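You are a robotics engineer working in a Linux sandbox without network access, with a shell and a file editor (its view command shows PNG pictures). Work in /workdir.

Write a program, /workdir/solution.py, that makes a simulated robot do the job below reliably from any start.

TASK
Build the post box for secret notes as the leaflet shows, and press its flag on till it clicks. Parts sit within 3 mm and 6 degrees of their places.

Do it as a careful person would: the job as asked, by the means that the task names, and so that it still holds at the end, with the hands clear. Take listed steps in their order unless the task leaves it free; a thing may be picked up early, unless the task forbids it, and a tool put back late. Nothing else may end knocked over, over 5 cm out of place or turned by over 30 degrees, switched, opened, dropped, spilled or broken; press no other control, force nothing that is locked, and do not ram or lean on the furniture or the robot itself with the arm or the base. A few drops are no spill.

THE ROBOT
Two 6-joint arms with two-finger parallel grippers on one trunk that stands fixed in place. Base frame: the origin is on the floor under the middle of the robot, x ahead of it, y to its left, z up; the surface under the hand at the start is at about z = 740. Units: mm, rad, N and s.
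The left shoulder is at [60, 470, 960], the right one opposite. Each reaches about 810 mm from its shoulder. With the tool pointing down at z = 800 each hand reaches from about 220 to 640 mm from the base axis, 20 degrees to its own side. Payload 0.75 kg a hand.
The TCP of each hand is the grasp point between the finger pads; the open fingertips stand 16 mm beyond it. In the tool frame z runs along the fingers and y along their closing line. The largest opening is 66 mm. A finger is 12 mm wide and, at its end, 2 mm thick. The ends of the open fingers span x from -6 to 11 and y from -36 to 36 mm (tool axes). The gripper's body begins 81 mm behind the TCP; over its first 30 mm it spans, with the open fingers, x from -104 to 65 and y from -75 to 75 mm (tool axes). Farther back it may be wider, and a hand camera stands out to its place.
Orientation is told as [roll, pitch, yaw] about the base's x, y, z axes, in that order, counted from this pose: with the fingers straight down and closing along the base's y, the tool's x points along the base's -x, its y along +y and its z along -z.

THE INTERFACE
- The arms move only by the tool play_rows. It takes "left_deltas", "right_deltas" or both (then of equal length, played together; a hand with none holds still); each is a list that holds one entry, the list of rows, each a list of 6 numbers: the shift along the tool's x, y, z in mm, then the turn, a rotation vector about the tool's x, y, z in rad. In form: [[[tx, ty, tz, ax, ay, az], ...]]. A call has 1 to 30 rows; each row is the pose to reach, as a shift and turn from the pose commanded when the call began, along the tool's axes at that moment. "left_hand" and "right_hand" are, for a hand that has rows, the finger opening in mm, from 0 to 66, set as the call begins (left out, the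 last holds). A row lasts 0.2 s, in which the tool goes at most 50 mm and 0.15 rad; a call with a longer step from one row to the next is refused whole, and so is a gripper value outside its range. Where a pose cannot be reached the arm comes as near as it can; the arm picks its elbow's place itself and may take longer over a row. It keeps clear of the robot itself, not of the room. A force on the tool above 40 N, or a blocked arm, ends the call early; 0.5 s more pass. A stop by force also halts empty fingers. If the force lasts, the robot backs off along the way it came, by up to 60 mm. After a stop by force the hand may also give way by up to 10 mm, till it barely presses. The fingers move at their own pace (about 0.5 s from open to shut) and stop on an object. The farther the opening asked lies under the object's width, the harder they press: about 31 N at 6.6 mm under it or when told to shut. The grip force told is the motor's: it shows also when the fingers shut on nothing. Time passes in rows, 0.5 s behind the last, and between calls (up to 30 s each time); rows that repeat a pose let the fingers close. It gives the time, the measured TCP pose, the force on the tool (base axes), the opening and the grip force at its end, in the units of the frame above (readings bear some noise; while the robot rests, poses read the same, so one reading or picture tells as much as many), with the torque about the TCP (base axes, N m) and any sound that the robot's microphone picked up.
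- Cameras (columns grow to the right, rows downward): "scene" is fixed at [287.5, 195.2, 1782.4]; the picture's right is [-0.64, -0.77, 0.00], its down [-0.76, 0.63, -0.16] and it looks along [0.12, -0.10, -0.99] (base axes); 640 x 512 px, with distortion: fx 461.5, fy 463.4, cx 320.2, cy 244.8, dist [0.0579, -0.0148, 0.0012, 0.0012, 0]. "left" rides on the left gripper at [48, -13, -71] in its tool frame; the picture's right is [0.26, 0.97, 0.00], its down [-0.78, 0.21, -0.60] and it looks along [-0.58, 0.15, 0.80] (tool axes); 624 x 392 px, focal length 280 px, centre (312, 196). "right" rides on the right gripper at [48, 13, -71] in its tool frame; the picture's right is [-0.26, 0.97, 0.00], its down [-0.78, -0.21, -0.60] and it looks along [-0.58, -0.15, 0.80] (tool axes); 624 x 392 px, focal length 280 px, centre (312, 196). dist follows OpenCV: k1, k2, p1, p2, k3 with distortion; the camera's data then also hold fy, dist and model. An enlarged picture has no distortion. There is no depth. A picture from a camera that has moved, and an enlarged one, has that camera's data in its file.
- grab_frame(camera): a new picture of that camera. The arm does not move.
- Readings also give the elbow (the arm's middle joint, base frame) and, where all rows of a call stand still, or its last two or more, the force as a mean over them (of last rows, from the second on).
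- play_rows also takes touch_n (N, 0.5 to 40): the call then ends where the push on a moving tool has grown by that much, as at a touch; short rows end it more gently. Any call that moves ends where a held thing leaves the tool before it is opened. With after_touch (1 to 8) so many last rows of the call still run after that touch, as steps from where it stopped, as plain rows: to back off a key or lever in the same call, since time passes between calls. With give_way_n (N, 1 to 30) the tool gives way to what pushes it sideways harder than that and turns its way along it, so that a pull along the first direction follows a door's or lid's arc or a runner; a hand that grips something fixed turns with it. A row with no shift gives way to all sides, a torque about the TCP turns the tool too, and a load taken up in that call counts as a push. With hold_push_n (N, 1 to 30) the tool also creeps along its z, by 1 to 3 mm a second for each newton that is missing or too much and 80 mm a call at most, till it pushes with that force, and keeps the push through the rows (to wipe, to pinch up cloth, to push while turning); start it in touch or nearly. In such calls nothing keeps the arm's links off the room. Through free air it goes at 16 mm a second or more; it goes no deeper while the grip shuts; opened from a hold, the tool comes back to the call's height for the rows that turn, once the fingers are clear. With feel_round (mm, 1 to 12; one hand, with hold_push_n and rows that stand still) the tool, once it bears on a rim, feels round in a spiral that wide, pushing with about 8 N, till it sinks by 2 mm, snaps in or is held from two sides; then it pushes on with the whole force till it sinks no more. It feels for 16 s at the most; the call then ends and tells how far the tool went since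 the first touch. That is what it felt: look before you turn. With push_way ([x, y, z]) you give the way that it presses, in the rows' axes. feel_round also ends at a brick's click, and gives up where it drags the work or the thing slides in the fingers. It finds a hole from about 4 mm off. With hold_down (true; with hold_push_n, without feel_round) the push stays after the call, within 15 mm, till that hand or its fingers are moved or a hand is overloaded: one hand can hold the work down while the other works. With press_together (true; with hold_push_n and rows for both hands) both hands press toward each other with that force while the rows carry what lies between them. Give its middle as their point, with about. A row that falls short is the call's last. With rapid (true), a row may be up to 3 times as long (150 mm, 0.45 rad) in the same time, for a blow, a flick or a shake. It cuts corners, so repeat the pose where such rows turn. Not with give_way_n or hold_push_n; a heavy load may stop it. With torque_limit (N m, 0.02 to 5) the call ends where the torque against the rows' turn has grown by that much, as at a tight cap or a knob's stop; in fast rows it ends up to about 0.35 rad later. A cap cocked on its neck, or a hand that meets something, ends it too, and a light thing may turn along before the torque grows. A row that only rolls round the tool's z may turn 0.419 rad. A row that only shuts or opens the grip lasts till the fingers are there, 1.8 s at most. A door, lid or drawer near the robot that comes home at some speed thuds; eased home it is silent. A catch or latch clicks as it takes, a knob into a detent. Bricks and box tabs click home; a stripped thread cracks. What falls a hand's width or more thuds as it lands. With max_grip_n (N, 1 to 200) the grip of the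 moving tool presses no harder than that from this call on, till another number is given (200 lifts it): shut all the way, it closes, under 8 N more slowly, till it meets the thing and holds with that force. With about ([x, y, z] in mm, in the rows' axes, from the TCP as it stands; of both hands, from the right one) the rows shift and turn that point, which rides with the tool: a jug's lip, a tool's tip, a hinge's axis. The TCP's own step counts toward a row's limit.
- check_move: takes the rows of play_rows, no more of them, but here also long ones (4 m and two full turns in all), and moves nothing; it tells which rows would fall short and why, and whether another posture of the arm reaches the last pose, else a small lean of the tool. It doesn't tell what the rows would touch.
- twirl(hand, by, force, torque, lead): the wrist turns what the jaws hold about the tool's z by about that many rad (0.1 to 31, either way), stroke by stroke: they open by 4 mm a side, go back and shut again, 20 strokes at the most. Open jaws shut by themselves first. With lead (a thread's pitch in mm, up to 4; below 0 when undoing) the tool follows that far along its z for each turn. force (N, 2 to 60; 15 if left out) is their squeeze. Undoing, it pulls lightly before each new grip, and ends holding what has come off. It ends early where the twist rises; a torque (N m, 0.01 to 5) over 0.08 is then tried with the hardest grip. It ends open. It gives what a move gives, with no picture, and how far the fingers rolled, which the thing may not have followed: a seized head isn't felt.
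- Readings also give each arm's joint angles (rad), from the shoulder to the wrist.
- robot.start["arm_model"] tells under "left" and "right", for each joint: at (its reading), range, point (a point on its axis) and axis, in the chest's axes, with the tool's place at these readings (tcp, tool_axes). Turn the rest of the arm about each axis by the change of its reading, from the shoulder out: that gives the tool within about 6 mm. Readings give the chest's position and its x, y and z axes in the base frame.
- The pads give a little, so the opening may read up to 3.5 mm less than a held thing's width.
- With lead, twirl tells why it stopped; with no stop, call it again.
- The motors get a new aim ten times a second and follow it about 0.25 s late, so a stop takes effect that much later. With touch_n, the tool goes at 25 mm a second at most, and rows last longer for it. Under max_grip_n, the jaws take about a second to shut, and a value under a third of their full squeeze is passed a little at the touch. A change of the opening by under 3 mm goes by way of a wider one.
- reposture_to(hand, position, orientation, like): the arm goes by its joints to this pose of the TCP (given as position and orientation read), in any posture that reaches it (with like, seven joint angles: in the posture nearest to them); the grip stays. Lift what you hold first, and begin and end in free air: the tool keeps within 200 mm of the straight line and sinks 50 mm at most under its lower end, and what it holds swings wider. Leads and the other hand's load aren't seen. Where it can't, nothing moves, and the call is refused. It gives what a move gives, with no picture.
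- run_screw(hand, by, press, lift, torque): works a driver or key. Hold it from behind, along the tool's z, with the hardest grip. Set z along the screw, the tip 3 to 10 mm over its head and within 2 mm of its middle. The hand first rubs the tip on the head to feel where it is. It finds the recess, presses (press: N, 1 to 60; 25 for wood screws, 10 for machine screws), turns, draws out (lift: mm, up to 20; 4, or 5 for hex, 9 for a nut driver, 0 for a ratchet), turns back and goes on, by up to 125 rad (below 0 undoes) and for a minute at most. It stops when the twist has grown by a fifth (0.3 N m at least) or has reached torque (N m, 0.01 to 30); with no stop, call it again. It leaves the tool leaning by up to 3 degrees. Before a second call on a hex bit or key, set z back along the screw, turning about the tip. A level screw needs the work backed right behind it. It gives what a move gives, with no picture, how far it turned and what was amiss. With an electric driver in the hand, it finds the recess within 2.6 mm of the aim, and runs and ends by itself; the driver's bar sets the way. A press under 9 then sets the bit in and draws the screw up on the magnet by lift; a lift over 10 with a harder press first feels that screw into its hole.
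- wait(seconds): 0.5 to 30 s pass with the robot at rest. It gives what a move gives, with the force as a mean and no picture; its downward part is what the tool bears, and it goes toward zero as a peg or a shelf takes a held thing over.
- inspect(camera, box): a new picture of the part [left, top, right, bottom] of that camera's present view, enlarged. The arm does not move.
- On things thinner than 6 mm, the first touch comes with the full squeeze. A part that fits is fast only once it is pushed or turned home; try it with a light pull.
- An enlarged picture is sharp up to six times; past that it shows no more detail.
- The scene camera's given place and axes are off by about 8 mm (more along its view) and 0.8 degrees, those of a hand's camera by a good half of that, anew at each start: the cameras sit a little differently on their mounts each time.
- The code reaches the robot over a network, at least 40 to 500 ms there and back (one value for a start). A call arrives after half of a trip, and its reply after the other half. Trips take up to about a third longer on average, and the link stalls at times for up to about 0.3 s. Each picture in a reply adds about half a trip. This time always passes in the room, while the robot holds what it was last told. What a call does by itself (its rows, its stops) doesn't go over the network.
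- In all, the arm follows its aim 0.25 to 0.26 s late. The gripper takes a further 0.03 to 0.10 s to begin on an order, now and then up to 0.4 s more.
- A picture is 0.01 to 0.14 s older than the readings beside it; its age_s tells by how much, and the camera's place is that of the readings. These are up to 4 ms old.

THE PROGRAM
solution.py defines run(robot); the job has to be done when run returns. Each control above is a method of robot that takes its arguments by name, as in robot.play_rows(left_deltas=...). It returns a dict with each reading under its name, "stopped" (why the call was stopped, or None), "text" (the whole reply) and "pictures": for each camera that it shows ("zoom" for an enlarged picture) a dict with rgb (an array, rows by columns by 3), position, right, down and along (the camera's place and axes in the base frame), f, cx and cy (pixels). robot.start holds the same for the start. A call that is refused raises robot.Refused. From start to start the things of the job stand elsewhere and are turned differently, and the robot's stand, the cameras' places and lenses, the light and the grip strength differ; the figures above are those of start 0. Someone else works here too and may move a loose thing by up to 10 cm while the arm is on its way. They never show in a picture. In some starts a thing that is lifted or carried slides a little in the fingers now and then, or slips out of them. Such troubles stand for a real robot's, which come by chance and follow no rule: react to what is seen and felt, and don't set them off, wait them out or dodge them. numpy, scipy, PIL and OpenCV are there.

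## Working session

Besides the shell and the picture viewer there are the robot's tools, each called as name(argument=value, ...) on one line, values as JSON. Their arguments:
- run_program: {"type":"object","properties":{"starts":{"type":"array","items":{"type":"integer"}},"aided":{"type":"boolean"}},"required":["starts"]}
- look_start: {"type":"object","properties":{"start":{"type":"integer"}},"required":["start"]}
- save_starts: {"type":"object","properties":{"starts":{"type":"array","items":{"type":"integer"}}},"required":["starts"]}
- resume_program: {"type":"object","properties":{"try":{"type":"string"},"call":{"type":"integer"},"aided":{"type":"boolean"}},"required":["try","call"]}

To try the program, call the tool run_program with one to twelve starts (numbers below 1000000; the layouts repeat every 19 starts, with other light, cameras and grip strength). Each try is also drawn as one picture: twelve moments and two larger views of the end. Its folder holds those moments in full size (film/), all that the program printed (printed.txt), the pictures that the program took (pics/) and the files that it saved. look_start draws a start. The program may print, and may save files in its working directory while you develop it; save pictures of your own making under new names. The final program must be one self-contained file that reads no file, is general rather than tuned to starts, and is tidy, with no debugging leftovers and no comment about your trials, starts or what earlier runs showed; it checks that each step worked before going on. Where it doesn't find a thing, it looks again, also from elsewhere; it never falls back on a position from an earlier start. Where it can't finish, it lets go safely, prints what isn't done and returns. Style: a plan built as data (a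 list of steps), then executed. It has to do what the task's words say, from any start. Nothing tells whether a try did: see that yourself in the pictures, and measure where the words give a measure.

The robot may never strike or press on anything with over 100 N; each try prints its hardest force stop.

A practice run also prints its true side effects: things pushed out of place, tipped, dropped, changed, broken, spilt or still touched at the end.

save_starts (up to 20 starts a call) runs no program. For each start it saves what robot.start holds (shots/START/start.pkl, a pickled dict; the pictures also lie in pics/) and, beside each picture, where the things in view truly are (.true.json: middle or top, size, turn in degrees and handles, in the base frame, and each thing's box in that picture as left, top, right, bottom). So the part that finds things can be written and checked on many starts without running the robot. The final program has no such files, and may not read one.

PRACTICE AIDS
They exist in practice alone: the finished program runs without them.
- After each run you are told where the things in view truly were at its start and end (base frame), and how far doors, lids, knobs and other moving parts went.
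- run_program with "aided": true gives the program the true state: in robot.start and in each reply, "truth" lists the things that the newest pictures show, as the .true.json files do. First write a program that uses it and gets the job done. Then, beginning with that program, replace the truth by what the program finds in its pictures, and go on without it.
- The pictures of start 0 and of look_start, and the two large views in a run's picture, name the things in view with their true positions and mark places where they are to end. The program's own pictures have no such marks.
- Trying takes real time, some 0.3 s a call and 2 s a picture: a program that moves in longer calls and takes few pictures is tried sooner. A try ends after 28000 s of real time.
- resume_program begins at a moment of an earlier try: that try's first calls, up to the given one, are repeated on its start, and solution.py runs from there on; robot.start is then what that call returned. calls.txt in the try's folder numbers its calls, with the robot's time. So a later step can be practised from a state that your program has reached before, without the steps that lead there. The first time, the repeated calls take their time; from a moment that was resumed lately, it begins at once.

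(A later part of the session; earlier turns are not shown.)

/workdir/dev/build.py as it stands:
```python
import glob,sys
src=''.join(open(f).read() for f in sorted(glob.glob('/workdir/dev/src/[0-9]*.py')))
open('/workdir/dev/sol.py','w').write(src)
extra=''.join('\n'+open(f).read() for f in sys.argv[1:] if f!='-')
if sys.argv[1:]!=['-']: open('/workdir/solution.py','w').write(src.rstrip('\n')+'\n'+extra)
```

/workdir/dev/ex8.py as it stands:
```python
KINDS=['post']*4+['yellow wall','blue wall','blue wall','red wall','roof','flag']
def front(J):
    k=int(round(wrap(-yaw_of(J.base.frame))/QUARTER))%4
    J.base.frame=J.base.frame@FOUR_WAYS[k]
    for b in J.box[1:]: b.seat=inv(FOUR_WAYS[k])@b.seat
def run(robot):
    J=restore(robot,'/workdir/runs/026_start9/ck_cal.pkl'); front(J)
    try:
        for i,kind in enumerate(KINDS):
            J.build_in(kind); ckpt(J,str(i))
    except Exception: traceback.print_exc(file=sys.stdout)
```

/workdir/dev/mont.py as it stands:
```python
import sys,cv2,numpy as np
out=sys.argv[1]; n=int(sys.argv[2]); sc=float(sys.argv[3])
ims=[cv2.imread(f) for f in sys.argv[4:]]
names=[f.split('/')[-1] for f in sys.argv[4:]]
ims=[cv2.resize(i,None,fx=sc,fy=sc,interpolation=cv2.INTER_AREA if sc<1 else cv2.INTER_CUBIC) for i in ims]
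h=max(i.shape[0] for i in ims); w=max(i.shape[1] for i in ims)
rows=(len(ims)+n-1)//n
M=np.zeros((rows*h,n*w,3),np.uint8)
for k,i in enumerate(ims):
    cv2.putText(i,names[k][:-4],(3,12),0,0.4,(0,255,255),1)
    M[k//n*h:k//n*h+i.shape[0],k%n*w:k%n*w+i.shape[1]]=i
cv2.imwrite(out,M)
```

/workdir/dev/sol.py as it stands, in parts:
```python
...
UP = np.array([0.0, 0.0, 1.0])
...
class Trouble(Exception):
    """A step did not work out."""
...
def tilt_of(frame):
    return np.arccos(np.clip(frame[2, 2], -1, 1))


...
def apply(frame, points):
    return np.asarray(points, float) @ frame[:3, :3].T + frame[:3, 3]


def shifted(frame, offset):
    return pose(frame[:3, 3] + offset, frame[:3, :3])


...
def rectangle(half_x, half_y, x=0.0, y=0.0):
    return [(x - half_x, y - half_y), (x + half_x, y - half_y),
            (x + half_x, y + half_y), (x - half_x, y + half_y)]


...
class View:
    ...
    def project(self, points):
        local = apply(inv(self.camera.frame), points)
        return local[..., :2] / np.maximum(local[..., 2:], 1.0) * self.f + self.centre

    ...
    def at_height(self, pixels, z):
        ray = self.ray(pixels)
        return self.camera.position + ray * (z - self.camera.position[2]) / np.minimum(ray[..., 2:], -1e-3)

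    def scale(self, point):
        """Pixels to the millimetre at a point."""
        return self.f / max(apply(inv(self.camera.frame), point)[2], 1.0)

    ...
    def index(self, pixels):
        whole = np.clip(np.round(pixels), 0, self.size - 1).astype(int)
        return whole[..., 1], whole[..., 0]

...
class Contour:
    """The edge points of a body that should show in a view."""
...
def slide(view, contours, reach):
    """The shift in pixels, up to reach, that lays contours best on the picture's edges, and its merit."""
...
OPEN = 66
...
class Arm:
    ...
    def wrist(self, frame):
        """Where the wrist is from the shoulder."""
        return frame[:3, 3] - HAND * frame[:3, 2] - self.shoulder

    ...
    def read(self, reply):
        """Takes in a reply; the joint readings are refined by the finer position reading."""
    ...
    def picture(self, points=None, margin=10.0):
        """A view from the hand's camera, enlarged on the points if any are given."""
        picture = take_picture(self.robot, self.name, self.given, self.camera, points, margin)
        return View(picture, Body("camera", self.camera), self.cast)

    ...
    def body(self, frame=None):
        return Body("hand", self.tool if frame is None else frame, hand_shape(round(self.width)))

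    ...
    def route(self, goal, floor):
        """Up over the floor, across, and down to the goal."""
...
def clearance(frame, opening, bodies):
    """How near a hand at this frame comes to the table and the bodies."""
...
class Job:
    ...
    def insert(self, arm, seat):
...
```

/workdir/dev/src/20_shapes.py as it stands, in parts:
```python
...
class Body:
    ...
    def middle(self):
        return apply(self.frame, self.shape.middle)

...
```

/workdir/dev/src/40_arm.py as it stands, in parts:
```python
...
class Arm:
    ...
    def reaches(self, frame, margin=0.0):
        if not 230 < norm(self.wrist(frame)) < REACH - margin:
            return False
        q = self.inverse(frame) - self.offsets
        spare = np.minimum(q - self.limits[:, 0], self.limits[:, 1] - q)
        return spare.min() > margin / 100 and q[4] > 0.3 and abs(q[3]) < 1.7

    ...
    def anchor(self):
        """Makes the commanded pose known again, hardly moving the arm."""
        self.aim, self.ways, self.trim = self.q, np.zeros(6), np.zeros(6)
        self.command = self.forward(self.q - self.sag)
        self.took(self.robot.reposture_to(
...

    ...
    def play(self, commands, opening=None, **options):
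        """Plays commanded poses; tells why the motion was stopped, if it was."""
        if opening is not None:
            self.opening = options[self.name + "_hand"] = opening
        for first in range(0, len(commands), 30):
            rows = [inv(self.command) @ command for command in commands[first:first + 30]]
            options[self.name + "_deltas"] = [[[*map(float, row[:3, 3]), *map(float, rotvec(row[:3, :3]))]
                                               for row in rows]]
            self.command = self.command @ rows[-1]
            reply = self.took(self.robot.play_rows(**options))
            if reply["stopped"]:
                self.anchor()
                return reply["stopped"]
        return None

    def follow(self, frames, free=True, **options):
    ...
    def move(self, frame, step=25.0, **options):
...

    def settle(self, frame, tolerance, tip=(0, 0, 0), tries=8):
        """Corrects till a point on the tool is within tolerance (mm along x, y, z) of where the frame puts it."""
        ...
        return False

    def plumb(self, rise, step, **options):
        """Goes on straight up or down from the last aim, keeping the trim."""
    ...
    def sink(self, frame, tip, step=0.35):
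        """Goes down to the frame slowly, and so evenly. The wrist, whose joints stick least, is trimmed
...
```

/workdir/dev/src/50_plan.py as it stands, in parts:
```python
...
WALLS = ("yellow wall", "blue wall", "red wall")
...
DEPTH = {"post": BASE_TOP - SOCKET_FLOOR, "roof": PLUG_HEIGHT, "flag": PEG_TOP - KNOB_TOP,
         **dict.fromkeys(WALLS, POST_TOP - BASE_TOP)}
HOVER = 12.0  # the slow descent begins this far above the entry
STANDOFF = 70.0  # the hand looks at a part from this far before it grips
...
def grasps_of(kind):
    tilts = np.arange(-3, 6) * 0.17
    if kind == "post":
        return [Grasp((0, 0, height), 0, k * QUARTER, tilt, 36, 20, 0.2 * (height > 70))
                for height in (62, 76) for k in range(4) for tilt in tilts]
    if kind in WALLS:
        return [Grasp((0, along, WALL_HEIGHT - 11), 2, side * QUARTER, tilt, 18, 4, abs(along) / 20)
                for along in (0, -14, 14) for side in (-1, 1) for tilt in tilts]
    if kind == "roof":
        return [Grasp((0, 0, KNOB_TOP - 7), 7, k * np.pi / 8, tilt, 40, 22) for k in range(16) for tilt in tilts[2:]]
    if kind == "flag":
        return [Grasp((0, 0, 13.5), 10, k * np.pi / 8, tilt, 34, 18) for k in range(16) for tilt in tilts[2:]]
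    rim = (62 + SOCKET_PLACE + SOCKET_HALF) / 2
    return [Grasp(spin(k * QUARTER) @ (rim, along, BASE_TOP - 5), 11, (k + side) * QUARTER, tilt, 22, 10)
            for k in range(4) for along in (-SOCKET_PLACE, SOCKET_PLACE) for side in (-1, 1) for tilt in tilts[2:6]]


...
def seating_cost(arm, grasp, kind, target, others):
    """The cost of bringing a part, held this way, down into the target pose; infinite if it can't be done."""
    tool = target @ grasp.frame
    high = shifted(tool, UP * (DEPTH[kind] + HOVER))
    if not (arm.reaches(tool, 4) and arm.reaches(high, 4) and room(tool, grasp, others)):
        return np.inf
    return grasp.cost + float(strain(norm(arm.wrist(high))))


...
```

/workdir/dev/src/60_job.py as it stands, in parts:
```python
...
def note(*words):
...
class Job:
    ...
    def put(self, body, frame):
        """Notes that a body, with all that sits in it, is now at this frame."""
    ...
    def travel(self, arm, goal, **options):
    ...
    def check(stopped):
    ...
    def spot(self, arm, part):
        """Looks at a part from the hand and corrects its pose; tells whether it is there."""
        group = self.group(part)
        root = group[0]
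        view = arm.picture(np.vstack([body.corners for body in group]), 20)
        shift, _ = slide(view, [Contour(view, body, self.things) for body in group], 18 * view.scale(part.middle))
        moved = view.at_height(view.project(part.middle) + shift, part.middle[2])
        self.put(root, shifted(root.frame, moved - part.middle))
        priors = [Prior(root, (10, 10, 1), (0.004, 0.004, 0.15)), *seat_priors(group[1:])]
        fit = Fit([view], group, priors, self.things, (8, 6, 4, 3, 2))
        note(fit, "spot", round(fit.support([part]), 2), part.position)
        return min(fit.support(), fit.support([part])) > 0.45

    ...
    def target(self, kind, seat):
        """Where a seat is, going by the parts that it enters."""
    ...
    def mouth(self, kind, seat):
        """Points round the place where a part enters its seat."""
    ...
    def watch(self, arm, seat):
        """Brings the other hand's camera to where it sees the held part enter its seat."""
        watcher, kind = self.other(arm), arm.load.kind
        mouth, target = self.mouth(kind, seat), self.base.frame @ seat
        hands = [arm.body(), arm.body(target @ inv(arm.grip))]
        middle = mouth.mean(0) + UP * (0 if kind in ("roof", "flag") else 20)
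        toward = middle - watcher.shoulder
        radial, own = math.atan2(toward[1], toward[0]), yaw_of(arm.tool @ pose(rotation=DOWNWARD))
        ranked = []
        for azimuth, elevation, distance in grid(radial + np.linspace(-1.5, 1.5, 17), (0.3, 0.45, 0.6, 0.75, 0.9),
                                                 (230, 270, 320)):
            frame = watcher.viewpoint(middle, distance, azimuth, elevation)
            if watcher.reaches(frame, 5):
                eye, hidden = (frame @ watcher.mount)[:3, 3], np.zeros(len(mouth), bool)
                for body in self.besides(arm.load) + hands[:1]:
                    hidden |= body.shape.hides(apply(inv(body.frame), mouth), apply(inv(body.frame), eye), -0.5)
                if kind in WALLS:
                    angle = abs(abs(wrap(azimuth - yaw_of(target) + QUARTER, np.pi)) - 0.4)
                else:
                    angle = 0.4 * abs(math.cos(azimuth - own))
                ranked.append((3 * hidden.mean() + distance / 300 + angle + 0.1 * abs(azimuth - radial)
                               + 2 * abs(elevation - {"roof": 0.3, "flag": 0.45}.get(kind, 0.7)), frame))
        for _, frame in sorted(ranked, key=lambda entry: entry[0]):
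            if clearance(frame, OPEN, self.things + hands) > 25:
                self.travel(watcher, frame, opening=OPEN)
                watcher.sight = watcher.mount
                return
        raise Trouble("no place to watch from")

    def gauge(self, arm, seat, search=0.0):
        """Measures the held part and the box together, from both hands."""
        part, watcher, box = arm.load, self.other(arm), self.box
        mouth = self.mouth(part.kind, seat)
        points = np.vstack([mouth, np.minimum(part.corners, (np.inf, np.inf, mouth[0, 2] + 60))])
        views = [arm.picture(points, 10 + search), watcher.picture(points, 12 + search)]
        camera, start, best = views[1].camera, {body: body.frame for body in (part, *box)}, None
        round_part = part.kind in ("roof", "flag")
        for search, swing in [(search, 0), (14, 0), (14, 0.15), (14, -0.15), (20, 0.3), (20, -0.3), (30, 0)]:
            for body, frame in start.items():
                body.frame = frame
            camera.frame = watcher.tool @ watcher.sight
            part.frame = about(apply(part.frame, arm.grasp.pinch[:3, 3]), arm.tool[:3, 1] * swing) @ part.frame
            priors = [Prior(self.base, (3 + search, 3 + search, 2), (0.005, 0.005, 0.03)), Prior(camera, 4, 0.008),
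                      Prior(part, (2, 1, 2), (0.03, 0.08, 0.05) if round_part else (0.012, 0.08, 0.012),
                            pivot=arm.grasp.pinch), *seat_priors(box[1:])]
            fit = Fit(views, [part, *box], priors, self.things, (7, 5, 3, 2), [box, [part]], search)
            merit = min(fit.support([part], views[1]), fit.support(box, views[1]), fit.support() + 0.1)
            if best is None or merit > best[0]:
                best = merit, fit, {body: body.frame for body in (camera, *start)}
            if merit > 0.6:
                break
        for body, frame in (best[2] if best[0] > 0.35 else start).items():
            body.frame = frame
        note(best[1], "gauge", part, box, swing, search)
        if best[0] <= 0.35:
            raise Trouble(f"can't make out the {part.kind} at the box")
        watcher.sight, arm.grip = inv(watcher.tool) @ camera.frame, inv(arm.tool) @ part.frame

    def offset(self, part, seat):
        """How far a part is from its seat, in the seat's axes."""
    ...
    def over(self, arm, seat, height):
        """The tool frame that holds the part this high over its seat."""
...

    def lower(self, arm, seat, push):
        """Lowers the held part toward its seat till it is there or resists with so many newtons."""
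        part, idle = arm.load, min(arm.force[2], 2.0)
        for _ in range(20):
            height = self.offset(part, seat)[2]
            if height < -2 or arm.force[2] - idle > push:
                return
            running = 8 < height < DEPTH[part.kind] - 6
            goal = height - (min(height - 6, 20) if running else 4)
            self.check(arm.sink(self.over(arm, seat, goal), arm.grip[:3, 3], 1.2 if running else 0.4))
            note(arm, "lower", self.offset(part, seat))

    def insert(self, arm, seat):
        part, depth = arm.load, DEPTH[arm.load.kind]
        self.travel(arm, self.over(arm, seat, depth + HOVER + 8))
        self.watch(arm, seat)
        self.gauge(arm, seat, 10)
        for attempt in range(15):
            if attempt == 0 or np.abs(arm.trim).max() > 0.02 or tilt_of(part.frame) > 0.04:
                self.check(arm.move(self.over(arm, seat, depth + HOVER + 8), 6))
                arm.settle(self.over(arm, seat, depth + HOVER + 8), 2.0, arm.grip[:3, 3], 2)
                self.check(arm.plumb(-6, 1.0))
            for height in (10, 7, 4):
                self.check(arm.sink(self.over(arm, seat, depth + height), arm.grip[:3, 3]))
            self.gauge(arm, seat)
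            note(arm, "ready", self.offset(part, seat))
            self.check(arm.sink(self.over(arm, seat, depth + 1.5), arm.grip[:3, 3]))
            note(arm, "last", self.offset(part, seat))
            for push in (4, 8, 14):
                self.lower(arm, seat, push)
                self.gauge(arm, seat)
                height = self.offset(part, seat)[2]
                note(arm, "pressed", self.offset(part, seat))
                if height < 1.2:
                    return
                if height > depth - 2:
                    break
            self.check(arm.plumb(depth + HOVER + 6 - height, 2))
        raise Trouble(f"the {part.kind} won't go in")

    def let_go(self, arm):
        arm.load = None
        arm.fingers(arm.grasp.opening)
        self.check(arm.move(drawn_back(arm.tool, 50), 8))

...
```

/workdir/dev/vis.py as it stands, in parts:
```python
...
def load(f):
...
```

View /workdir/dev/a.png

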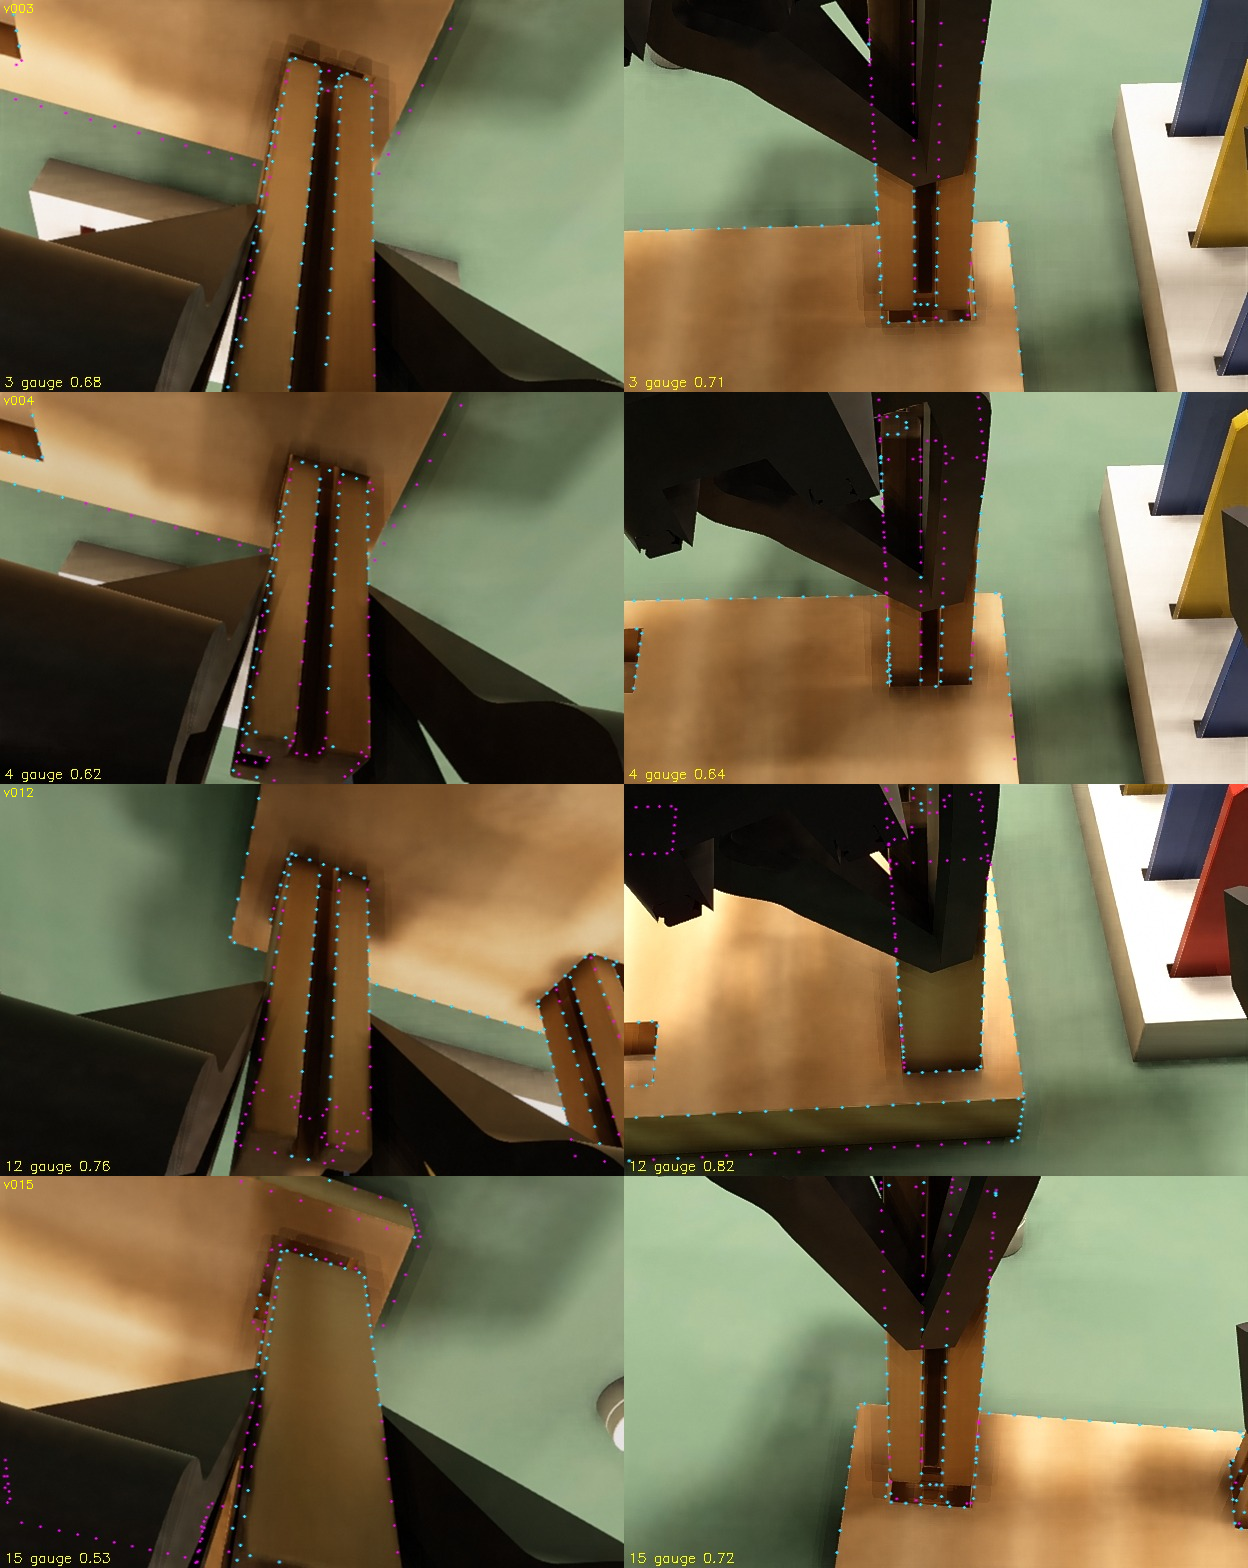

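```bash
cd /workdir; grep -h "robot's body" runs/028_start9/log.txt | cut -c1-400; sed -n 45,52p runs/028_start9/calls.txt | cut -c1-300; python - <<'E'
import pickle,sys,types
sys.path.insert(0,'dev')
import json,glob
for f in sorted(glob.glob('runs/028_start9/pics/*.json'))[-60:]:
    if 'true' in f: continue
    j=json.load(open(f)); print(f[-14:],j['position'],j['along'],round(j['f'])) if 'right' in j.get('camera','right') else 0
E
```

```text
   call 49 play_rows right hand out of reach, approached as far as the arm can: row 1 (row 1: the arm would meet the robot's body; short by 7.0 mm and 0.0 rad) []
   call 81 play_rows right hand out of reach, approached as far as the arm can: row 4 (row 4: the arm would meet the robot's body; short by 5.0 mm and 0.0 rad) []
   call 140 play_rows right hand out of reach, approached as far as the arm can: row 7 (row 7: the arm would meet the robot's body; short by 7.0 mm and 0.0 rad) []
45 106.2 s play_rows
46 112.9 s play_rows
47 115.2 s play_rows
48 122.0 s play_rows
49 122.9 s play_rows
50 123.1 s inspect
51 123.3 s inspect
52 124.6 s play_rows
/053_zoom.json [301.1, 63.9, 913.1] [-0.1229, 0.8299, -0.5443] 542
/066_zoom.json [384.5, 25.5, 886.3] [0.1118, -0.8062, -0.581] 519
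/067_zoom.json [231.8, -47.0, 973.5] [0.5572, -0.0842, -0.8261] 921
/074_zoom.json [385.2, 25.2, 873.9] [0.1011, -0.8095, -0.5785] 510
/075_zoom.json [231.3, -47.2, 972.1] [0.5567, -0.0858, -0.8263] 1144
/085_zoom.json [386.3, 24.1, 855.7] [0.0993, -0.8149, -0.5711] 428
/086_zoom.json [230.9, -47.0, 970.9] [0.5569, -0.0868, -0.826] 1067
/093_zoom.json [220.0, 286.8, 919.5] [0.3746, -0.7275, -0.5749] 570
/105_zoom.json [301.6, 30.1, 885.0] [0.0951, -0.8036, -0.5875] 506
/106_zoom.json [153.4, -35.3, 972.6] [0.5465, -0.1259, -0.828] 911
/115_zoom.json [300.6, 27.2, 885.8] [0.1359, -0.8112, -0.5689] 566
/116_zoom.json [152.8, -35.4, 971.3] [0.5473, -0.1279, -0.8271] 1122
/123_zoom.json [301.7, 25.8, 876.4] [0.1261, -0.8244, -0.5517] 509
/124_zoom.json [152.2, -35.7, 970.1] [0.5492, -0.1276, -0.8259] 1108
/126_zoom.json [302.0, 25.0, 875.9] [0.1299, -0.8255, -0.5492] 509
/127_zoom.json [152.0, -35.7, 969.8] [0.5493, -0.1279, -0.8258] 1110
/132_zoom.json [302.2, 22.6, 874.5] [0.1343, -0.8299, -0.5416] 515
/133_zoom.json [151.9, -35.7, 969.7] [0.5499, -0.1274, -0.8255] 1114
/141_zoom.json [302.9, 27.2, 885.0] [0.1341, -0.8341, -0.5351] 581
/142_zoom.json [151.8, -35.6, 969.7] [0.5506, -0.1269, -0.8251] 1108
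/150_zoom.json [300.3, 29.2, 862.0] [0.139, -0.8252, -0.5475] 462
/151_zoom.json [151.7, -35.8, 969.6] [0.5511, -0.1262, -0.8248] 1027
/157_zoom.json [415.6, 116.6, 929.8] [0.6198, 0.2633, -0.7394] 572
/172_zoom.json [382.2, 96.0, 903.5] [0.1112, -0.6999, -0.7055] 527
/173_zoom.json [235.9, 22.4, 969.3] [0.5479, -0.0472, -0.8352] 901
/181_zoom.json [384.8, 99.4, 887.6] [0.1237, -0.7045, -0.6989] 561
/182_zoom.json [235.2, 22.0, 967.6] [0.5478, -0.05, -0.8351] 1099
/189_zoom.json [384.2, 100.0, 871.4] [0.1166, -0.7022, -0.7024] 465
/190_zoom.json [235.1, 22.2, 967.6] [0.5485, -0.05, -0.8346] 999
/197_zoom.json [400.9, 245.1, 932.9] [-0.6199, -0.4327, -0.6546] 594
/207_zoom.json [296.8, 97.4, 914.6] [0.1253, -0.7049, -0.698] 561
/208_zoom.json [150.5, 35.4, 972.2] [0.5516, -0.0849, -0.8298] 916
/216_zoom.json [297.4, 101.7, 910.3] [0.1446, -0.7368, -0.6604] 681
/217_zoom.json [149.9, 35.1, 969.9] [0.5535, -0.0859, -0.8284] 1151
/220_zoom.json [297.4, 101.1, 909.8] [0.1458, -0.7386, -0.6582] 665
/221_zoom.json [149.8, 35.1, 969.6] [0.5537, -0.0863, -0.8282] 1151
/228_zoom.json [298.0, 108.2, 910.2] [0.1431, -0.7783, -0.6112] 714
/229_zoom.json [149.5, 35.1, 968.4] [0.5541, -0.0876, -0.8278] 1144
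/232_zoom.json [297.8, 108.3, 905.4] [0.1495, -0.7777, -0.6106] 678
/233_zoom.json [149.4, 35.1, 968.1] [0.5543, -0.0878, -0.8276] 1144
```

```bash
cd /workdir/dev; python - <<'E'
p='src/60_job.py'; s=open(p).read()
s=s.replace('''        mouth = self.mouth(part.kind, seat)
        points = np.vstack([mouth, np.minimum(part.corners, (np.inf, np.inf, mouth[0, 2] + 60))])
        views = [arm.picture(points, 10 + search), watcher.picture(points, 12 + search)]
''','''        points = np.vstack([body.corners for body in (part, *box)])
        views = [arm.picture(points, 5 + search), watcher.picture(points, 5 + search)]
''')
s=s.replace("def gauge(self, arm, seat, search=0.0):","def gauge(self, arm, search=5.0):").replace("self.gauge(arm, seat, 10)","self.gauge(arm, 12)").replace("self.gauge(arm, seat)","self.gauge(arm)")
s=s.replace('''                self.travel(watcher, frame, opening=OPEN)
''','''                note("watch", frame[:3, 3], watcher.wrist(frame) + watcher.shoulder, np.array([clearance(f, OPEN, hands[:1]) for f in watcher.route(frame, 860)[-14:]]).round())
                self.travel(watcher, frame, opening=OPEN)
''')
open(p,'w').write(s)
E
cd ..; python dev/build.py dev/dbg.py dev/dv.py dev/ex8.py
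```

```text
(no output)
```

resume_program(try="026_start9", call=38, aided=true)

```text
start 9: the program ran to its end; ended at 644 s after 250 calls; force stops 0; side effects: none; picture: runs/029_start9/film.png
truly, at the start (base frame, mm): post box base middle [348.0, -10.0, 750.0], turned 180.0 degrees; grooved post middle [302.0, 152.0, 785.0], turned -96.0 degrees; grooved post middle [267.0, 200.0, 785.0], turned 17.0 degrees; grooved post middle [489.0, 133.0, 785.0], turned -82.0 degrees; grooved post middle [343.0, 204.0, 785.0], turned -158.0 degrees; slotted wall middle [328.0, -155.0, 783.0], turned -90.0 degrees; plywood wall middle [404.0, -155.0, 783.0], turned -90.0 degrees; plywood wall middle [366.0, -155.0, 783.0], turned -90.0 degrees; plywood wall middle [442.0, -155.0, 783.0], turned -90.0 degrees; post box roof middle [477.0, 316.0, 765.0], turned -168.0 degrees; flag middle [507.0, 15.0, 769.0], turned -121.0 degrees; stick-on wax seal middle [412.0, 455.0, 787.0], turned -90.0 degrees; seal holder middle [443.0, 455.0, 762.0], turned -90.0 degrees; note bundle middle [395.0, -395.0, 748.0], turned -6.0 degrees; leaflet middle [704.0, -15.0, 873.0], turned -98.0 degrees; creased sheet right corner middle [342.0, 563.0, 751.0], turned to -16.0 degrees (shut -180.0, open 0.0)
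truly, at the end (base frame, mm): post box base middle [344.0, -8.0, 750.0], turned 175.0 degrees; grooved post middle [382.0, -54.0, 791.0], turned 84.0 degrees; grooved post middle [297.0, -46.0, 791.0], turned -5.0 degrees; grooved post middle [390.0, 30.0, 791.0], turned 175.0 degrees; grooved post middle [306.0, 37.0, 791.0], turned -95.0 degrees; slotted wall middle [328.0, -155.0, 783.0], turned -90.0 degrees; plywood wall middle [333.0, -23.0, 785.0], turned -69.0 degrees; plywood wall middle [366.0, -155.0, 783.0], turned -90.0 degrees; plywood wall middle [442.0, -155.0, 783.0], turned -90.0 degrees; post box roof middle [477.0, 316.0, 765.0], turned -168.0 degrees; flag middle [507.0, 15.0, 769.0], turned -121.0 degrees; leaflet middle [704.0, -15.0, 873.0], turned -98.0 degrees; stick-on wax seal middle [412.0, 455.0, 787.0], turned -90.0 degrees; seal holder middle [443.0, 455.0, 762.0], turned -90.0 degrees
truly, parts that move: creased sheet right corner turns from -180 (shut) to 0 (open) degrees: -16 at the start, -16 to -16 on the way, -16 at the end; pink mailer left inner wall turns from 90 (shut) to 0 (open) degrees: 0 at the start, 0 to 0 on the way, 0 at the end; pink mailer left lid wing turns from 90 (shut) to 0 (open) degrees: 0 at the start, 0 to 0 on the way, 0 at the end; pink mailer lid turns from 90 (shut) to 0 (open) degrees: -0 at the start, -0 to -0 on the way, -0 at the end; creased sheet front flap turns from 180 (shut) to 0 (open) degrees: 17.9 at the start, 17.9 to 17.9 on the way, 17.9 at the end
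```

```bash
cd /workdir; cat > dev/lg.sh <<'E'
#!/bin/bash
# usage: lg.sh run [grep -v pattern]
cut -c1-190 /workdir/runs/$1/log.txt | sed 's/  */ /g; s/\[ /[/g; s/ trim \[.*\]//' | grep -vE "${2:-^$}"
E
chmod +x dev/lg.sh; dev/lg.sh 029_start9 "lower|choices|down"
```

```text
 38 0 build left post [302. 152. 740.] [42. -42. 6.] [0. 0. 62.] 19.0
 40 98 v001 spot 0.90 0.9 [309.97 154.6 739.97]
 44 105 l closed [0.45 0.22 -1.53 -0.07 0.06 -0.21] F [1.1 -4.1 5.9] w 19.2
 47 116 watch [278.99 -42.1 861.4 ] [91.72 -34.79 930.53] [190. 183. 178. 176. 176. 166. 79. 57. 26. 27. 27. 28. 38. 47.]
 call 49 play_rows right hand out of reach, approached as far as the arm can: row 1 (row 1: the arm would meet the robot's body; short by 7.0 mm and 0.0 rad) []
 51 124 v002 gauge part [0.77, 0.74] box [0.84, 0.88] (0, 12) base [356.78 -8.41 742.11] -0.43
 60 136 v003 gauge part [0.67, 0.68] box [0.82, 0.89] (0, 5.0) base [356.26 -6.99 739.62] -0.28
 60 136 l ready [-2.41 -0.52 22.57 -0.24 0.4 -0.21] F [-0.6 0.3 1.3] w 19.2
 61 143 l last [-2.4 -0.3 17.69 -0.26 0.39 -0.09] F [-0.1 0.6 0.7] w 19.2
 68 157 v004 gauge part [0.8, 0.69] box [0.79, 0.86] (0, 5.0) base [356.35 -7.08 739.37] -0.38
 68 157 l pressed [-0.58 -0.49 0.27 -0.46 0.22 0.17] F [-2.4 3.7 5.9] w 19.2
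CHECKPOINT 0 call 70
 70 162 build left post [267. 200. 740.] [-42. -42. 6.] [0. 0. 62.] 19.0
 73 173 v005 spot 0.82 0.82 [275.71 201.87 739.73]
 78 181 l closed [0.05 -3.28 -0.07 -0.4 -0.32 -0.25] F [-0.8 1.5 0.6] w 19.1
 80 186 watch [194.94 -56.69 860.56] [8.4 -74.72 929.69] [218. 209. 202. 197. 194. 178. 70. 39. 34. 27. 27. 29. 39. 46.]
 call 82 play_rows right hand out of reach, approached as far as the arm can: row 2 (row 2: the arm would meet the robot's body; short by 6.0 mm and 0.0 rad) []
 84 194 v006 gauge part [0.83, 0.65] box [0.8, 0.8] (0, 12) base [357.87 -7.92 742.62] -0.42
 92 206 v007 gauge part [0.83, 0.61] box [0.85, 0.77] (0, 5.0) base [356.62 -7.23 739.66] -0.43
 92 206 l ready [1.82 -1.22 23.86 -0.22 -0.13 -0.29] F [0.8 -0.4 0.9] w 19.1
 93 213 l last [-0.25 -0.94 13.92 -0.08 0.42 -0.13] F [-1.1 0.6 0.7] w 19.1
 97 218 v008 gauge part [0.83, 0.8] box [0.86, 0.76] (0, 5.0) base [357. -7.28 739.84] -0.51
 97 218 l pressed [0.46 -0.89 12.85 0.42 -0.48 -0.12] F [-1.5 2.6 7.5] w 19.2
 103 231 v009 gauge part [0.79, 0.72] box [0.88, 0.78] (0, 5.0) base [356.39 -6.74 739.97] -0.65
 103 231 l ready [-0.75 1.99 15.45 1.15 -0.44 -0.06] F [-1.2 2.1 0.6] w 19.2
 104 234 l last [-0.72 0.77 15.24 0.86 -0.41 0.11] F [-1.4 1.2 -0.1] w 19.2
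 111 248 v010 gauge part [0.8, 0.65] box [0.87, 0.74] (0, 5.0) base [356.54 -6.81 740.16] -0.67
 111 248 l pressed [-0.14 -0.15 -0.22 0.65 -0.69 -0.09] F [-2.7 2.7 5.4] w 19.2
CHECKPOINT 1 call 113
 113 253 build left post [489. 133. 740.] [42. 42. 6.] [0. 0. 62.] 10.0
 116 265 v011 spot 0.84 0.84 [497.85 134.82 740.59]
 121 272 l closed [0.39 0. -1.62 -0.02 -0. 0.04] F [-1.3 0.4 2.2] w 19.1
 123 279 watch [279.71 32.66 861.59] [92.51 23.73 930.71] [205. 198. 194. 190. 184. 92. 65. 48. 18. 27. 25. 26. 37. 47.]
 call 125 play_rows right hand out of reach, approached as far as the arm can: row 7 (row 7: the arm would meet the robot's body; short by 8.0 mm and 0.0 rad) []
 127 288 v012 gauge part [0.69, 0.72] box [0.79, 0.84] (0, 12) base [357.62 -8.34 742.36] -0.49
 134 300 v013 gauge part [0.71, 0.63] box [0.78, 0.81] (0, 5.0) base [356.5 -7.37 739.78] -0.57
 134 300 l ready [-1.5 1.13 21.14 0.25 0.61 -0.21] F [-0.5 -0.6 0.6] w 19.1
 135 306 l last [-1.33 0.8 15.56 0.3 0.63 -0.27] F [-0.2 -0.2 1.8] w 19.1
 142 320 v014 gauge part [0.61, 0.53] box [0.79, 0.77] (0, 30) base [356.58 -7.13 739.69] -0.57
 142 320 l pressed [-0.76 -0.2 0.18 -0.58 0.83 0.67] F [-0.1 1.9 9.2] w 19.1
CHECKPOINT 2 call 144
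 144 327 build left post [343. 204. 740.] [-42. 42. 6.] [0. 0. 62.] 10.0
 148 340 v015 spot 0.78 0.78 [352.37 206.26 740.75]
 154 348 l closed [-0.21 -0.82 -0.46 -0.15 -0.01 0.01] F [-0.5 0.5 0.8] w 19.4
 156 355 watch [195.64 40.83 860.61] [8.26 43.73 929.74] [205. 199. 194. 191. 81. 67. 43. 37. 7. 24. 22. 22. 32. 45.]
 160 365 v016 gauge part [0.48, 0.73] box [0.82, 0.8] (0, 14) base [357.68 -8.41 743.14] -0.69
 167 378 v017 gauge part [0.51, 0.51] box [0.8, 0.82] (0, 30) base [356.76 -7.51 740.46] -0.64
 167 378 l ready [0.41 2.14 19.06 -0.61 0.81 -0.34] F [0.2 -0.7 1.3] w 19.4
 168 386 l last [-0.73 -0.89 14.69 -1.22 0.96 -0.7 ] F [-1.3 0.5 0.5] w 19.4
 171 389 v018 gauge part [0.74, 0.78] box [0.8, 0.82] (0, 5.0) base [356.8 -7.54 740.32] -0.6
 171 389 l pressed [1.86 0.7 14.27 -0.95 -0.46 -0.97] F [-0.6 0.8 4.6] w 19.4
 177 403 v019 gauge part [0.71, 0.8] box [0.79, 0.82] (0, 5.0) base [356.7 -7.42 740.49] -0.53
 177 403 l ready [-0.63 -0.06 17.05 -1.05 -0.24 -0.12] F [-1.3 -0.2 2.4] w 19.4
 178 407 l last [-1.15 -0.35 14.73 -1.1 -0.09 -0.15] F [-1.6 0.5 1. ] w 19.4
 185 421 v020 gauge part [0.67, 0.71] box [0.84, 0.73] (0, 5.0) base [356.72 -7.21 740.05] -0.58
 185 421 l pressed [0.66 0.46 0.41 -0.7 -0.19 -0.18] F [-2.2 1.5 7.2] w 19.4
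CHECKPOINT 3 call 187
 187 426 build right yellow wall [404. -155. 746.] [42. -0. 20.] [0. 0. 64.] 19.0
 191 438 v021 spot 0.64 0.52 [415.3 -157.99 745.75]
 200 452 r closed [-2.17 -3.09 14.68 -0.58 0.77 -1.17] F [0.3 -1.4 0.8] w 3.1
 202 456 watch [429.84 102.47 941.27] [489.83 278.88 1013.25] [248. 230. 214. 200. 190. 182. 177. 173. 172. 167. 77. 72. 60. 60.]
 205 460 v022 gauge part [0.85, 0.88] box [0.85, 0.87] (0, 12) base [357.84 -9.28 738.91] -0.38
 214 476 v023 gauge part [0.85, 0.86] box [0.82, 0.81] (0, 5.0) base [358.32 -8.58 739.15] -0.38
 214 476 r ready [-2.57 5.38 75.85 2.99 1.4 0.47] F [3. 2.6 5.8] w 3.0
 215 480 r last [-3.84 2.02 75.11 2.23 1.62 0.46] F [0.4 -0.2 3.2] w 2.8
 219 486 v024 gauge part [0.77, 0.9] box [0.8, 0.82] (0, 5.0) base [358.42 -8.44 739.69] -0.33
 219 486 r pressed [-2.54 8.38 72.86 9.77 1.36 -0.67] F [2.6 0.7 6.2] w 3.0
 224 499 v025 gauge part [0.41, 0.56] box [0.74, 0.7] (0, 30) base [359.32 -8.78 741.94] -0.43
 224 499 r pressed [-1.29 25.79 48.99 34.07 2.07 -2.07] F [-0.1 -5.4 12. ] w 3.0
 227 509 v026 gauge part [0.46, 0.69] box [0.78, 0.72] (-0.15, 14) base [359.83 -8.5 739.64] 0.53
 227 509 r pressed [2.79 35.38 57.1 48.45 -0.35 -2.42] F [0.9 -4.5 16.6] w 3.0
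 call 229 play_rows right hand out of reach, approached as far as the arm can: row 17 (row 17: the arm is stretched; short by 3.0 mm and 0.052 rad) []
 238 533 v027 gauge part [0.71, 0.78] box [0.79, 0.77] (0, 5.0) base [358.87 -10.23 739.85] -1.75
 238 533 r ready [-12.24 13.07 85.16 27.54 -1.04 1.01] F [-0.5 -1.9 -2. ] w 3.0
 239 540 r last [-14.06 12.78 79.33 27.31 -1.03 0.46] F [-1. -1.8 -0.5] w 3.0
 247 558 v028 gauge part [0.84, 0.71] box [0.77, 0.78] (-0.15, 14) base [358.73 -11.2 740.02] -1.76
 247 558 r pressed [-20.01 20.4 39.74 26.43 0.43 0.85] F [-1.9 -6.3 7.9] w 3.0
 250 565 v029 gauge part [0.81, 0.72] box [0.8, 0.77] (0, 30) base [358.39 -12.24 739.89] -1.78
 250 565 r pressed [-19.4 26.51 30. 27.01 0.07 0.99] F [-2.2 -5.2 15.8] w 3.0
 call 251 play_rows right hand out of reach, approached as far as the arm can: row 14 (row 14: joint 2 at its end (1 is at the shoulder); short by 3.0 mm and 0.0 rad) []
 253 573 v030 gauge part [0.8, 0.68] box [0.77, 0.76] (0, 5.0) base [358.95 -11.74 740.21] -1.83
 253 573 r pressed [-21.63 28.89 24.27 26.88 0.15 0.72] F [-1.5 -5.7 18.9] w 3.0
 call 258 play_rows right hand out of reach, approached as far as the arm can: row 1 (row 1: joint 5 at its end (1 is at the shoulder); short by 4.0 mm and 0.017 rad) []
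 264 596 v031 gauge part [0.62, 0.78] box [0.2, 0.65] (0, 30) base [359.17 -10.6 741.76] -1.58
 264 596 r ready [-31.13 -14.48 71.99 17.17 0.2 2. ] F [1. 1.3 -0.5] w 3.0
 265 602 r last [-31.01 -12.95 73.56 17.46 0.07 2.04] F [-1.2 -2.1 -0.6] w 3.0
 272 616 v032 gauge part [0.58, 0.79] box [0.32, 0.62] (0, 5.0) base [358.74 -11.05 740.63] -1.72
 272 616 r pressed [-37.74 -6.22 8.23 12.35 0.85 2.19] F [-2.3 -5.4 3.9] w 3.0
 279 626 v033 gauge part [0.48, 0.76] box [0.16, 0.71] (0, 5.0) base [358.22 -13.34 738.47] -2.73
 279 626 r pressed [-36.57 -3.16 8.11 5.96 -0.23 2.71] F [2.1 5.2 12.2] w 3.0
 call 283 play_rows right hand out of reach, approached as far as the arm can: row 5 (row 5: joint 2 at its end (1 is at the shoulder); short by 3.0 mm and 0.0 rad) []
 286 639 v034 gauge part [0.5, 0.72] box [0.34, 0.72] (0, 5.0) base [358.67 -11.32 740.49] -1.96
 286 639 r pressed [-38.87 -10.11 1.02 -0.16 -1.28 2.67] F [0.4 2.5 17.4] w 3.0
CHECKPOINT 4 call 288
Traceback (most recent call last):
 File "solution.py", line 1381, in run
 J.build_in(kind); ckpt(J,str(i))
 ~~~~~~~~~~^^^^^^
 File "solution.py", line 1266, in build_in
 raise Trouble("no way")
solmod.Trouble: no way
```

```bash
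cd /workdir; grep -E " r (down|closed)" runs/029_start9/log.txt; sed -n 188,203p runs/029_start9/calls.txt; cd runs/029_start9; python ../../dev/mont.py ../../dev/a.png 1 1 v021.jpg v022.jpg v024.jpg
```

```text
 195   446 r down [-5.56 -4.27 22.11 -0.86  1.65 -1.47] F [0.9 0.1 1.7] w 18.4 trim [0. 0. 0.]
 200   452 r closed [-2.17 -3.09 14.68 -0.58  0.77 -1.17] F [ 0.3 -1.4  0.8] w 3.1 trim [0. 0. 0.]
188 430.2 s play_rows
189 436.9 s play_rows
190 438.2 s play_rows
191 438.4 s inspect
192 440.4 s play_rows
193 441.2 s play_rows
194 442.1 s play_rows
195 446.2 s play_rows
196 447.1 s play_rows
197 448.0 s play_rows
198 448.9 s play_rows
199 449.9 s play_rows
200 451.6 s play_rows
201 453.3 s play_rows
202 455.9 s play_rows
203 460.1 s play_rows
```

View /workdir/dev/a.png

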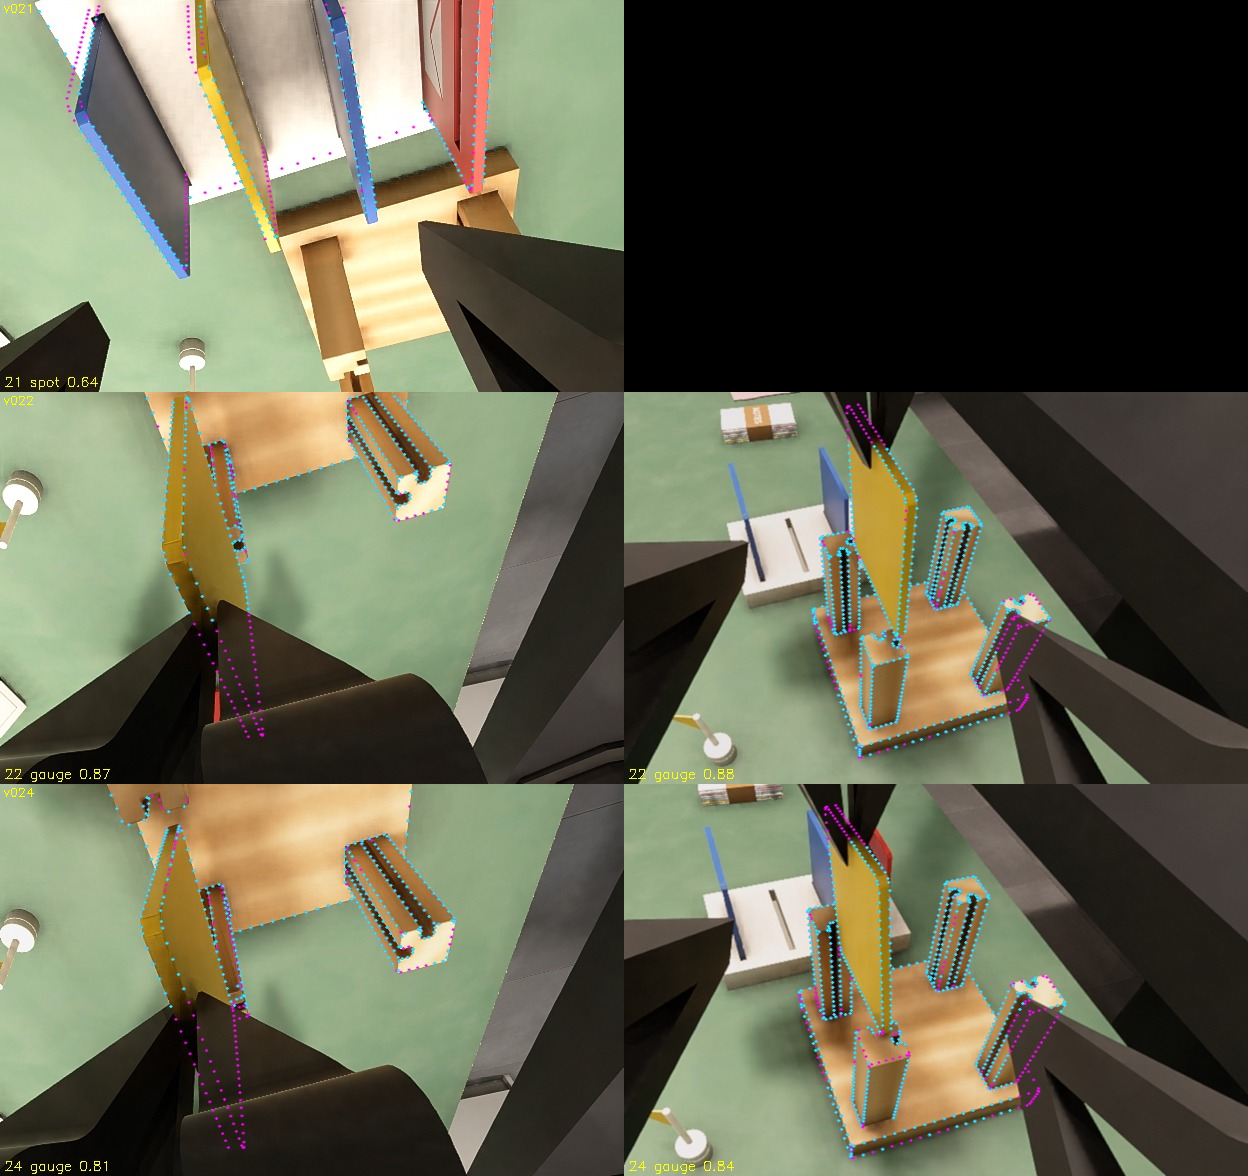

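```bash
cd /workdir/dev; python - <<'E'
p='src/40_arm.py'; s=open(p).read()
s=s.replace('''            if reply["stopped"]:
                self.anchor()
                return reply["stopped"]
        return None
''','''            if reply["stopped"] or "out of reach" in reply["text"]:
                self.anchor()
            if reply["stopped"]:
                return reply["stopped"]
        return None
''')
open(p,'w').write(s)
p='src/50_plan.py'; s=open(p).read()
s=s.replace("WALL_HEIGHT - 11), 2,","WALL_HEIGHT - 14), 2,")
s=s.replace("HOVER = 12.0  # the slow descent begins this far above the entry","""FOOT = {"post": (10, 10), "roof": (39, 39), "flag": (3, 3), **dict.fromkeys(WALLS, (2, 33))}  # half of what enters
HOVER = 22.0  # the slow descent begins this far above the entry""")
s=s.replace("high = shifted(tool, UP * (DEPTH[kind] + HOVER))","high = shifted(tool, UP * (DEPTH[kind] + HOVER / 2))")
open(p,'w').write(s)
p='src/60_job.py'; s=open(p).read()
s=s.replace('''        shift, _ = slide(view, [Contour(view, body, self.things) for body in group], 18 * view.scale(part.middle))
        moved = view.at_height(view.project(part.middle) + shift, part.middle[2])
        self.put(root, shifted(root.frame, moved - part.middle))
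''','''        for reach in (18, 8):
            contours = [Contour(view, body, self.things) for body in group]
            shift, _ = slide(view, contours, reach * view.scale(part.middle))
            moved = view.at_height(view.project(part.middle) + shift, part.middle[2])
            self.put(root, shifted(root.frame, moved - part.middle))
''')
s=s.replace("(8, 6, 4, 3, 2))","(12, 8, 6, 4, 3, 2))")
s=s.replace('''                note("watch", frame[:3, 3], watcher.wrist(frame) + watcher.shoulder, np.array([clearance(f, OPEN, hands[:1]) for f in watcher.route(frame, 860)[-14:]]).round())
''','')
a=s.index("    def lower(self"); b=s.index("    def let_go")
s=s[:a]+'''    def height(self, part, seat):
        """How far the highest corner of a part's foot is above its seat."""
        foot = np.c_[rectangle(*FOOT[part.kind]), np.zeros(4)]
        return apply(inv(self.target(part.kind, seat)) @ part.frame, foot)[:, 2].max()

    def descend(self, arm, seat, height, step=0.35):
        self.check(arm.sink(self.over(arm, seat, height), arm.grip[:3, 3], step))
        note(arm, "sink", self.offset(arm.load, seat))

    def enter(self, arm, seat):
        """Lines the held part up on a slow way down and tries it lightly in its seat; tells whether it went in."""
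        part, depth = arm.load, DEPTH[arm.load.kind]
        if not arm.trim.any() or np.abs(arm.trim).max() > 0.02 or tilt_of(part.frame) > 0.03:
            self.check(arm.move(self.over(arm, seat, depth + HOVER), 6))
            arm.settle(self.over(arm, seat, depth + HOVER), 2.0, arm.grip[:3, 3], 2)
        self.check(arm.plumb(-6, 1.0))
        for height in (12, 9):
            self.descend(arm, seat, depth + height)
        self.gauge(arm)
        note(arm, "ready", self.offset(part, seat))
        for height in (6, 3.5, 1.5, -1.5, -4.5):
            if self.offset(part, seat)[2] > depth + height:
                self.descend(arm, seat, depth + height)
        self.gauge(arm)
        note(arm, "tried", self.offset(part, seat), self.height(part, seat).round(1))
        return self.height(part, seat) < depth - 2 and norm(self.offset(part, seat)[:2]) < 4

    def press_home(self, arm, seat):
        """Lowers a part that has entered, with more force only where it resists; tells whether it got home."""
        part = arm.load
        for push in (5, 9, 15):
            for _ in range(15):
                height = self.offset(part, seat)[2]
                if height < -2 or arm.force[2] > push:
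                    break
                if height > 10:
                    self.descend(arm, seat, max(height - 20, 6), 1.2)
                else:
                    self.descend(arm, seat, height - 4, 0.5)
            self.gauge(arm)
            note(arm, "pressed", self.offset(part, seat), self.height(part, seat).round(1))
            if norm(self.offset(part, seat)[:2]) > 4 or tilt_of(part.frame) > 0.08:
                return False
            if self.offset(part, seat)[2] < 1.2:
                return True
        return False

    def insert(self, arm, seat):
        part, top = arm.load, DEPTH[arm.load.kind] + HOVER
        self.travel(arm, self.over(arm, seat, top))
        self.watch(arm, seat)
        self.gauge(arm, 12)
        for _ in range(15):
            if not all(arm.reaches(self.over(arm, seat, height)) for height in (0, top - HOVER / 2)):
                raise Trouble(f"the {part.kind} has turned in the fingers")
            if self.enter(arm, seat) and self.press_home(arm, seat):
                return
            self.check(arm.plumb(top - self.offset(part, seat)[2], 2))
        raise Trouble(f"the {part.kind} won't go in")

'''+s[b:]
open(p,'w').write(s)
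E
sed -i 's#026_start9/ck_cal.pkl.); front(J)#029_start9/ck_3.pkl'"'"'); [a.anchor() for a in J.arms]; J.arms[1].sag=np.array([0,22,11,0,0,0])/1000#; s/enumerate(KINDS)/list(enumerate(KINDS))[4:]/' ex8.py; cat ex8.py
cd ..; python dev/build.py dev/dbg.py dev/dv.py dev/ex8.py
```

```text
KINDS=['post']*4+['yellow wall','blue wall','blue wall','red wall','roof','flag']
def front(J):
    k=int(round(wrap(-yaw_of(J.base.frame))/QUARTER))%4
    J.base.frame=J.base.frame@FOUR_WAYS[k]
    for b in J.box[1:]: b.seat=inv(FOUR_WAYS[k])@b.seat
def run(robot):
    J=restore(robot,'/workdir/runs/029_start9/ck_3.pkl'); [a.anchor() for a in J.arms]; J.arms[1].sag=np.array([0,22,11,0,0,0])/1000
    try:
        for i,kind in list(enumerate(KINDS))[4:]:
            J.build_in(kind); ckpt(J,str(i))
    except Exception: traceback.print_exc(file=sys.stdout)
```

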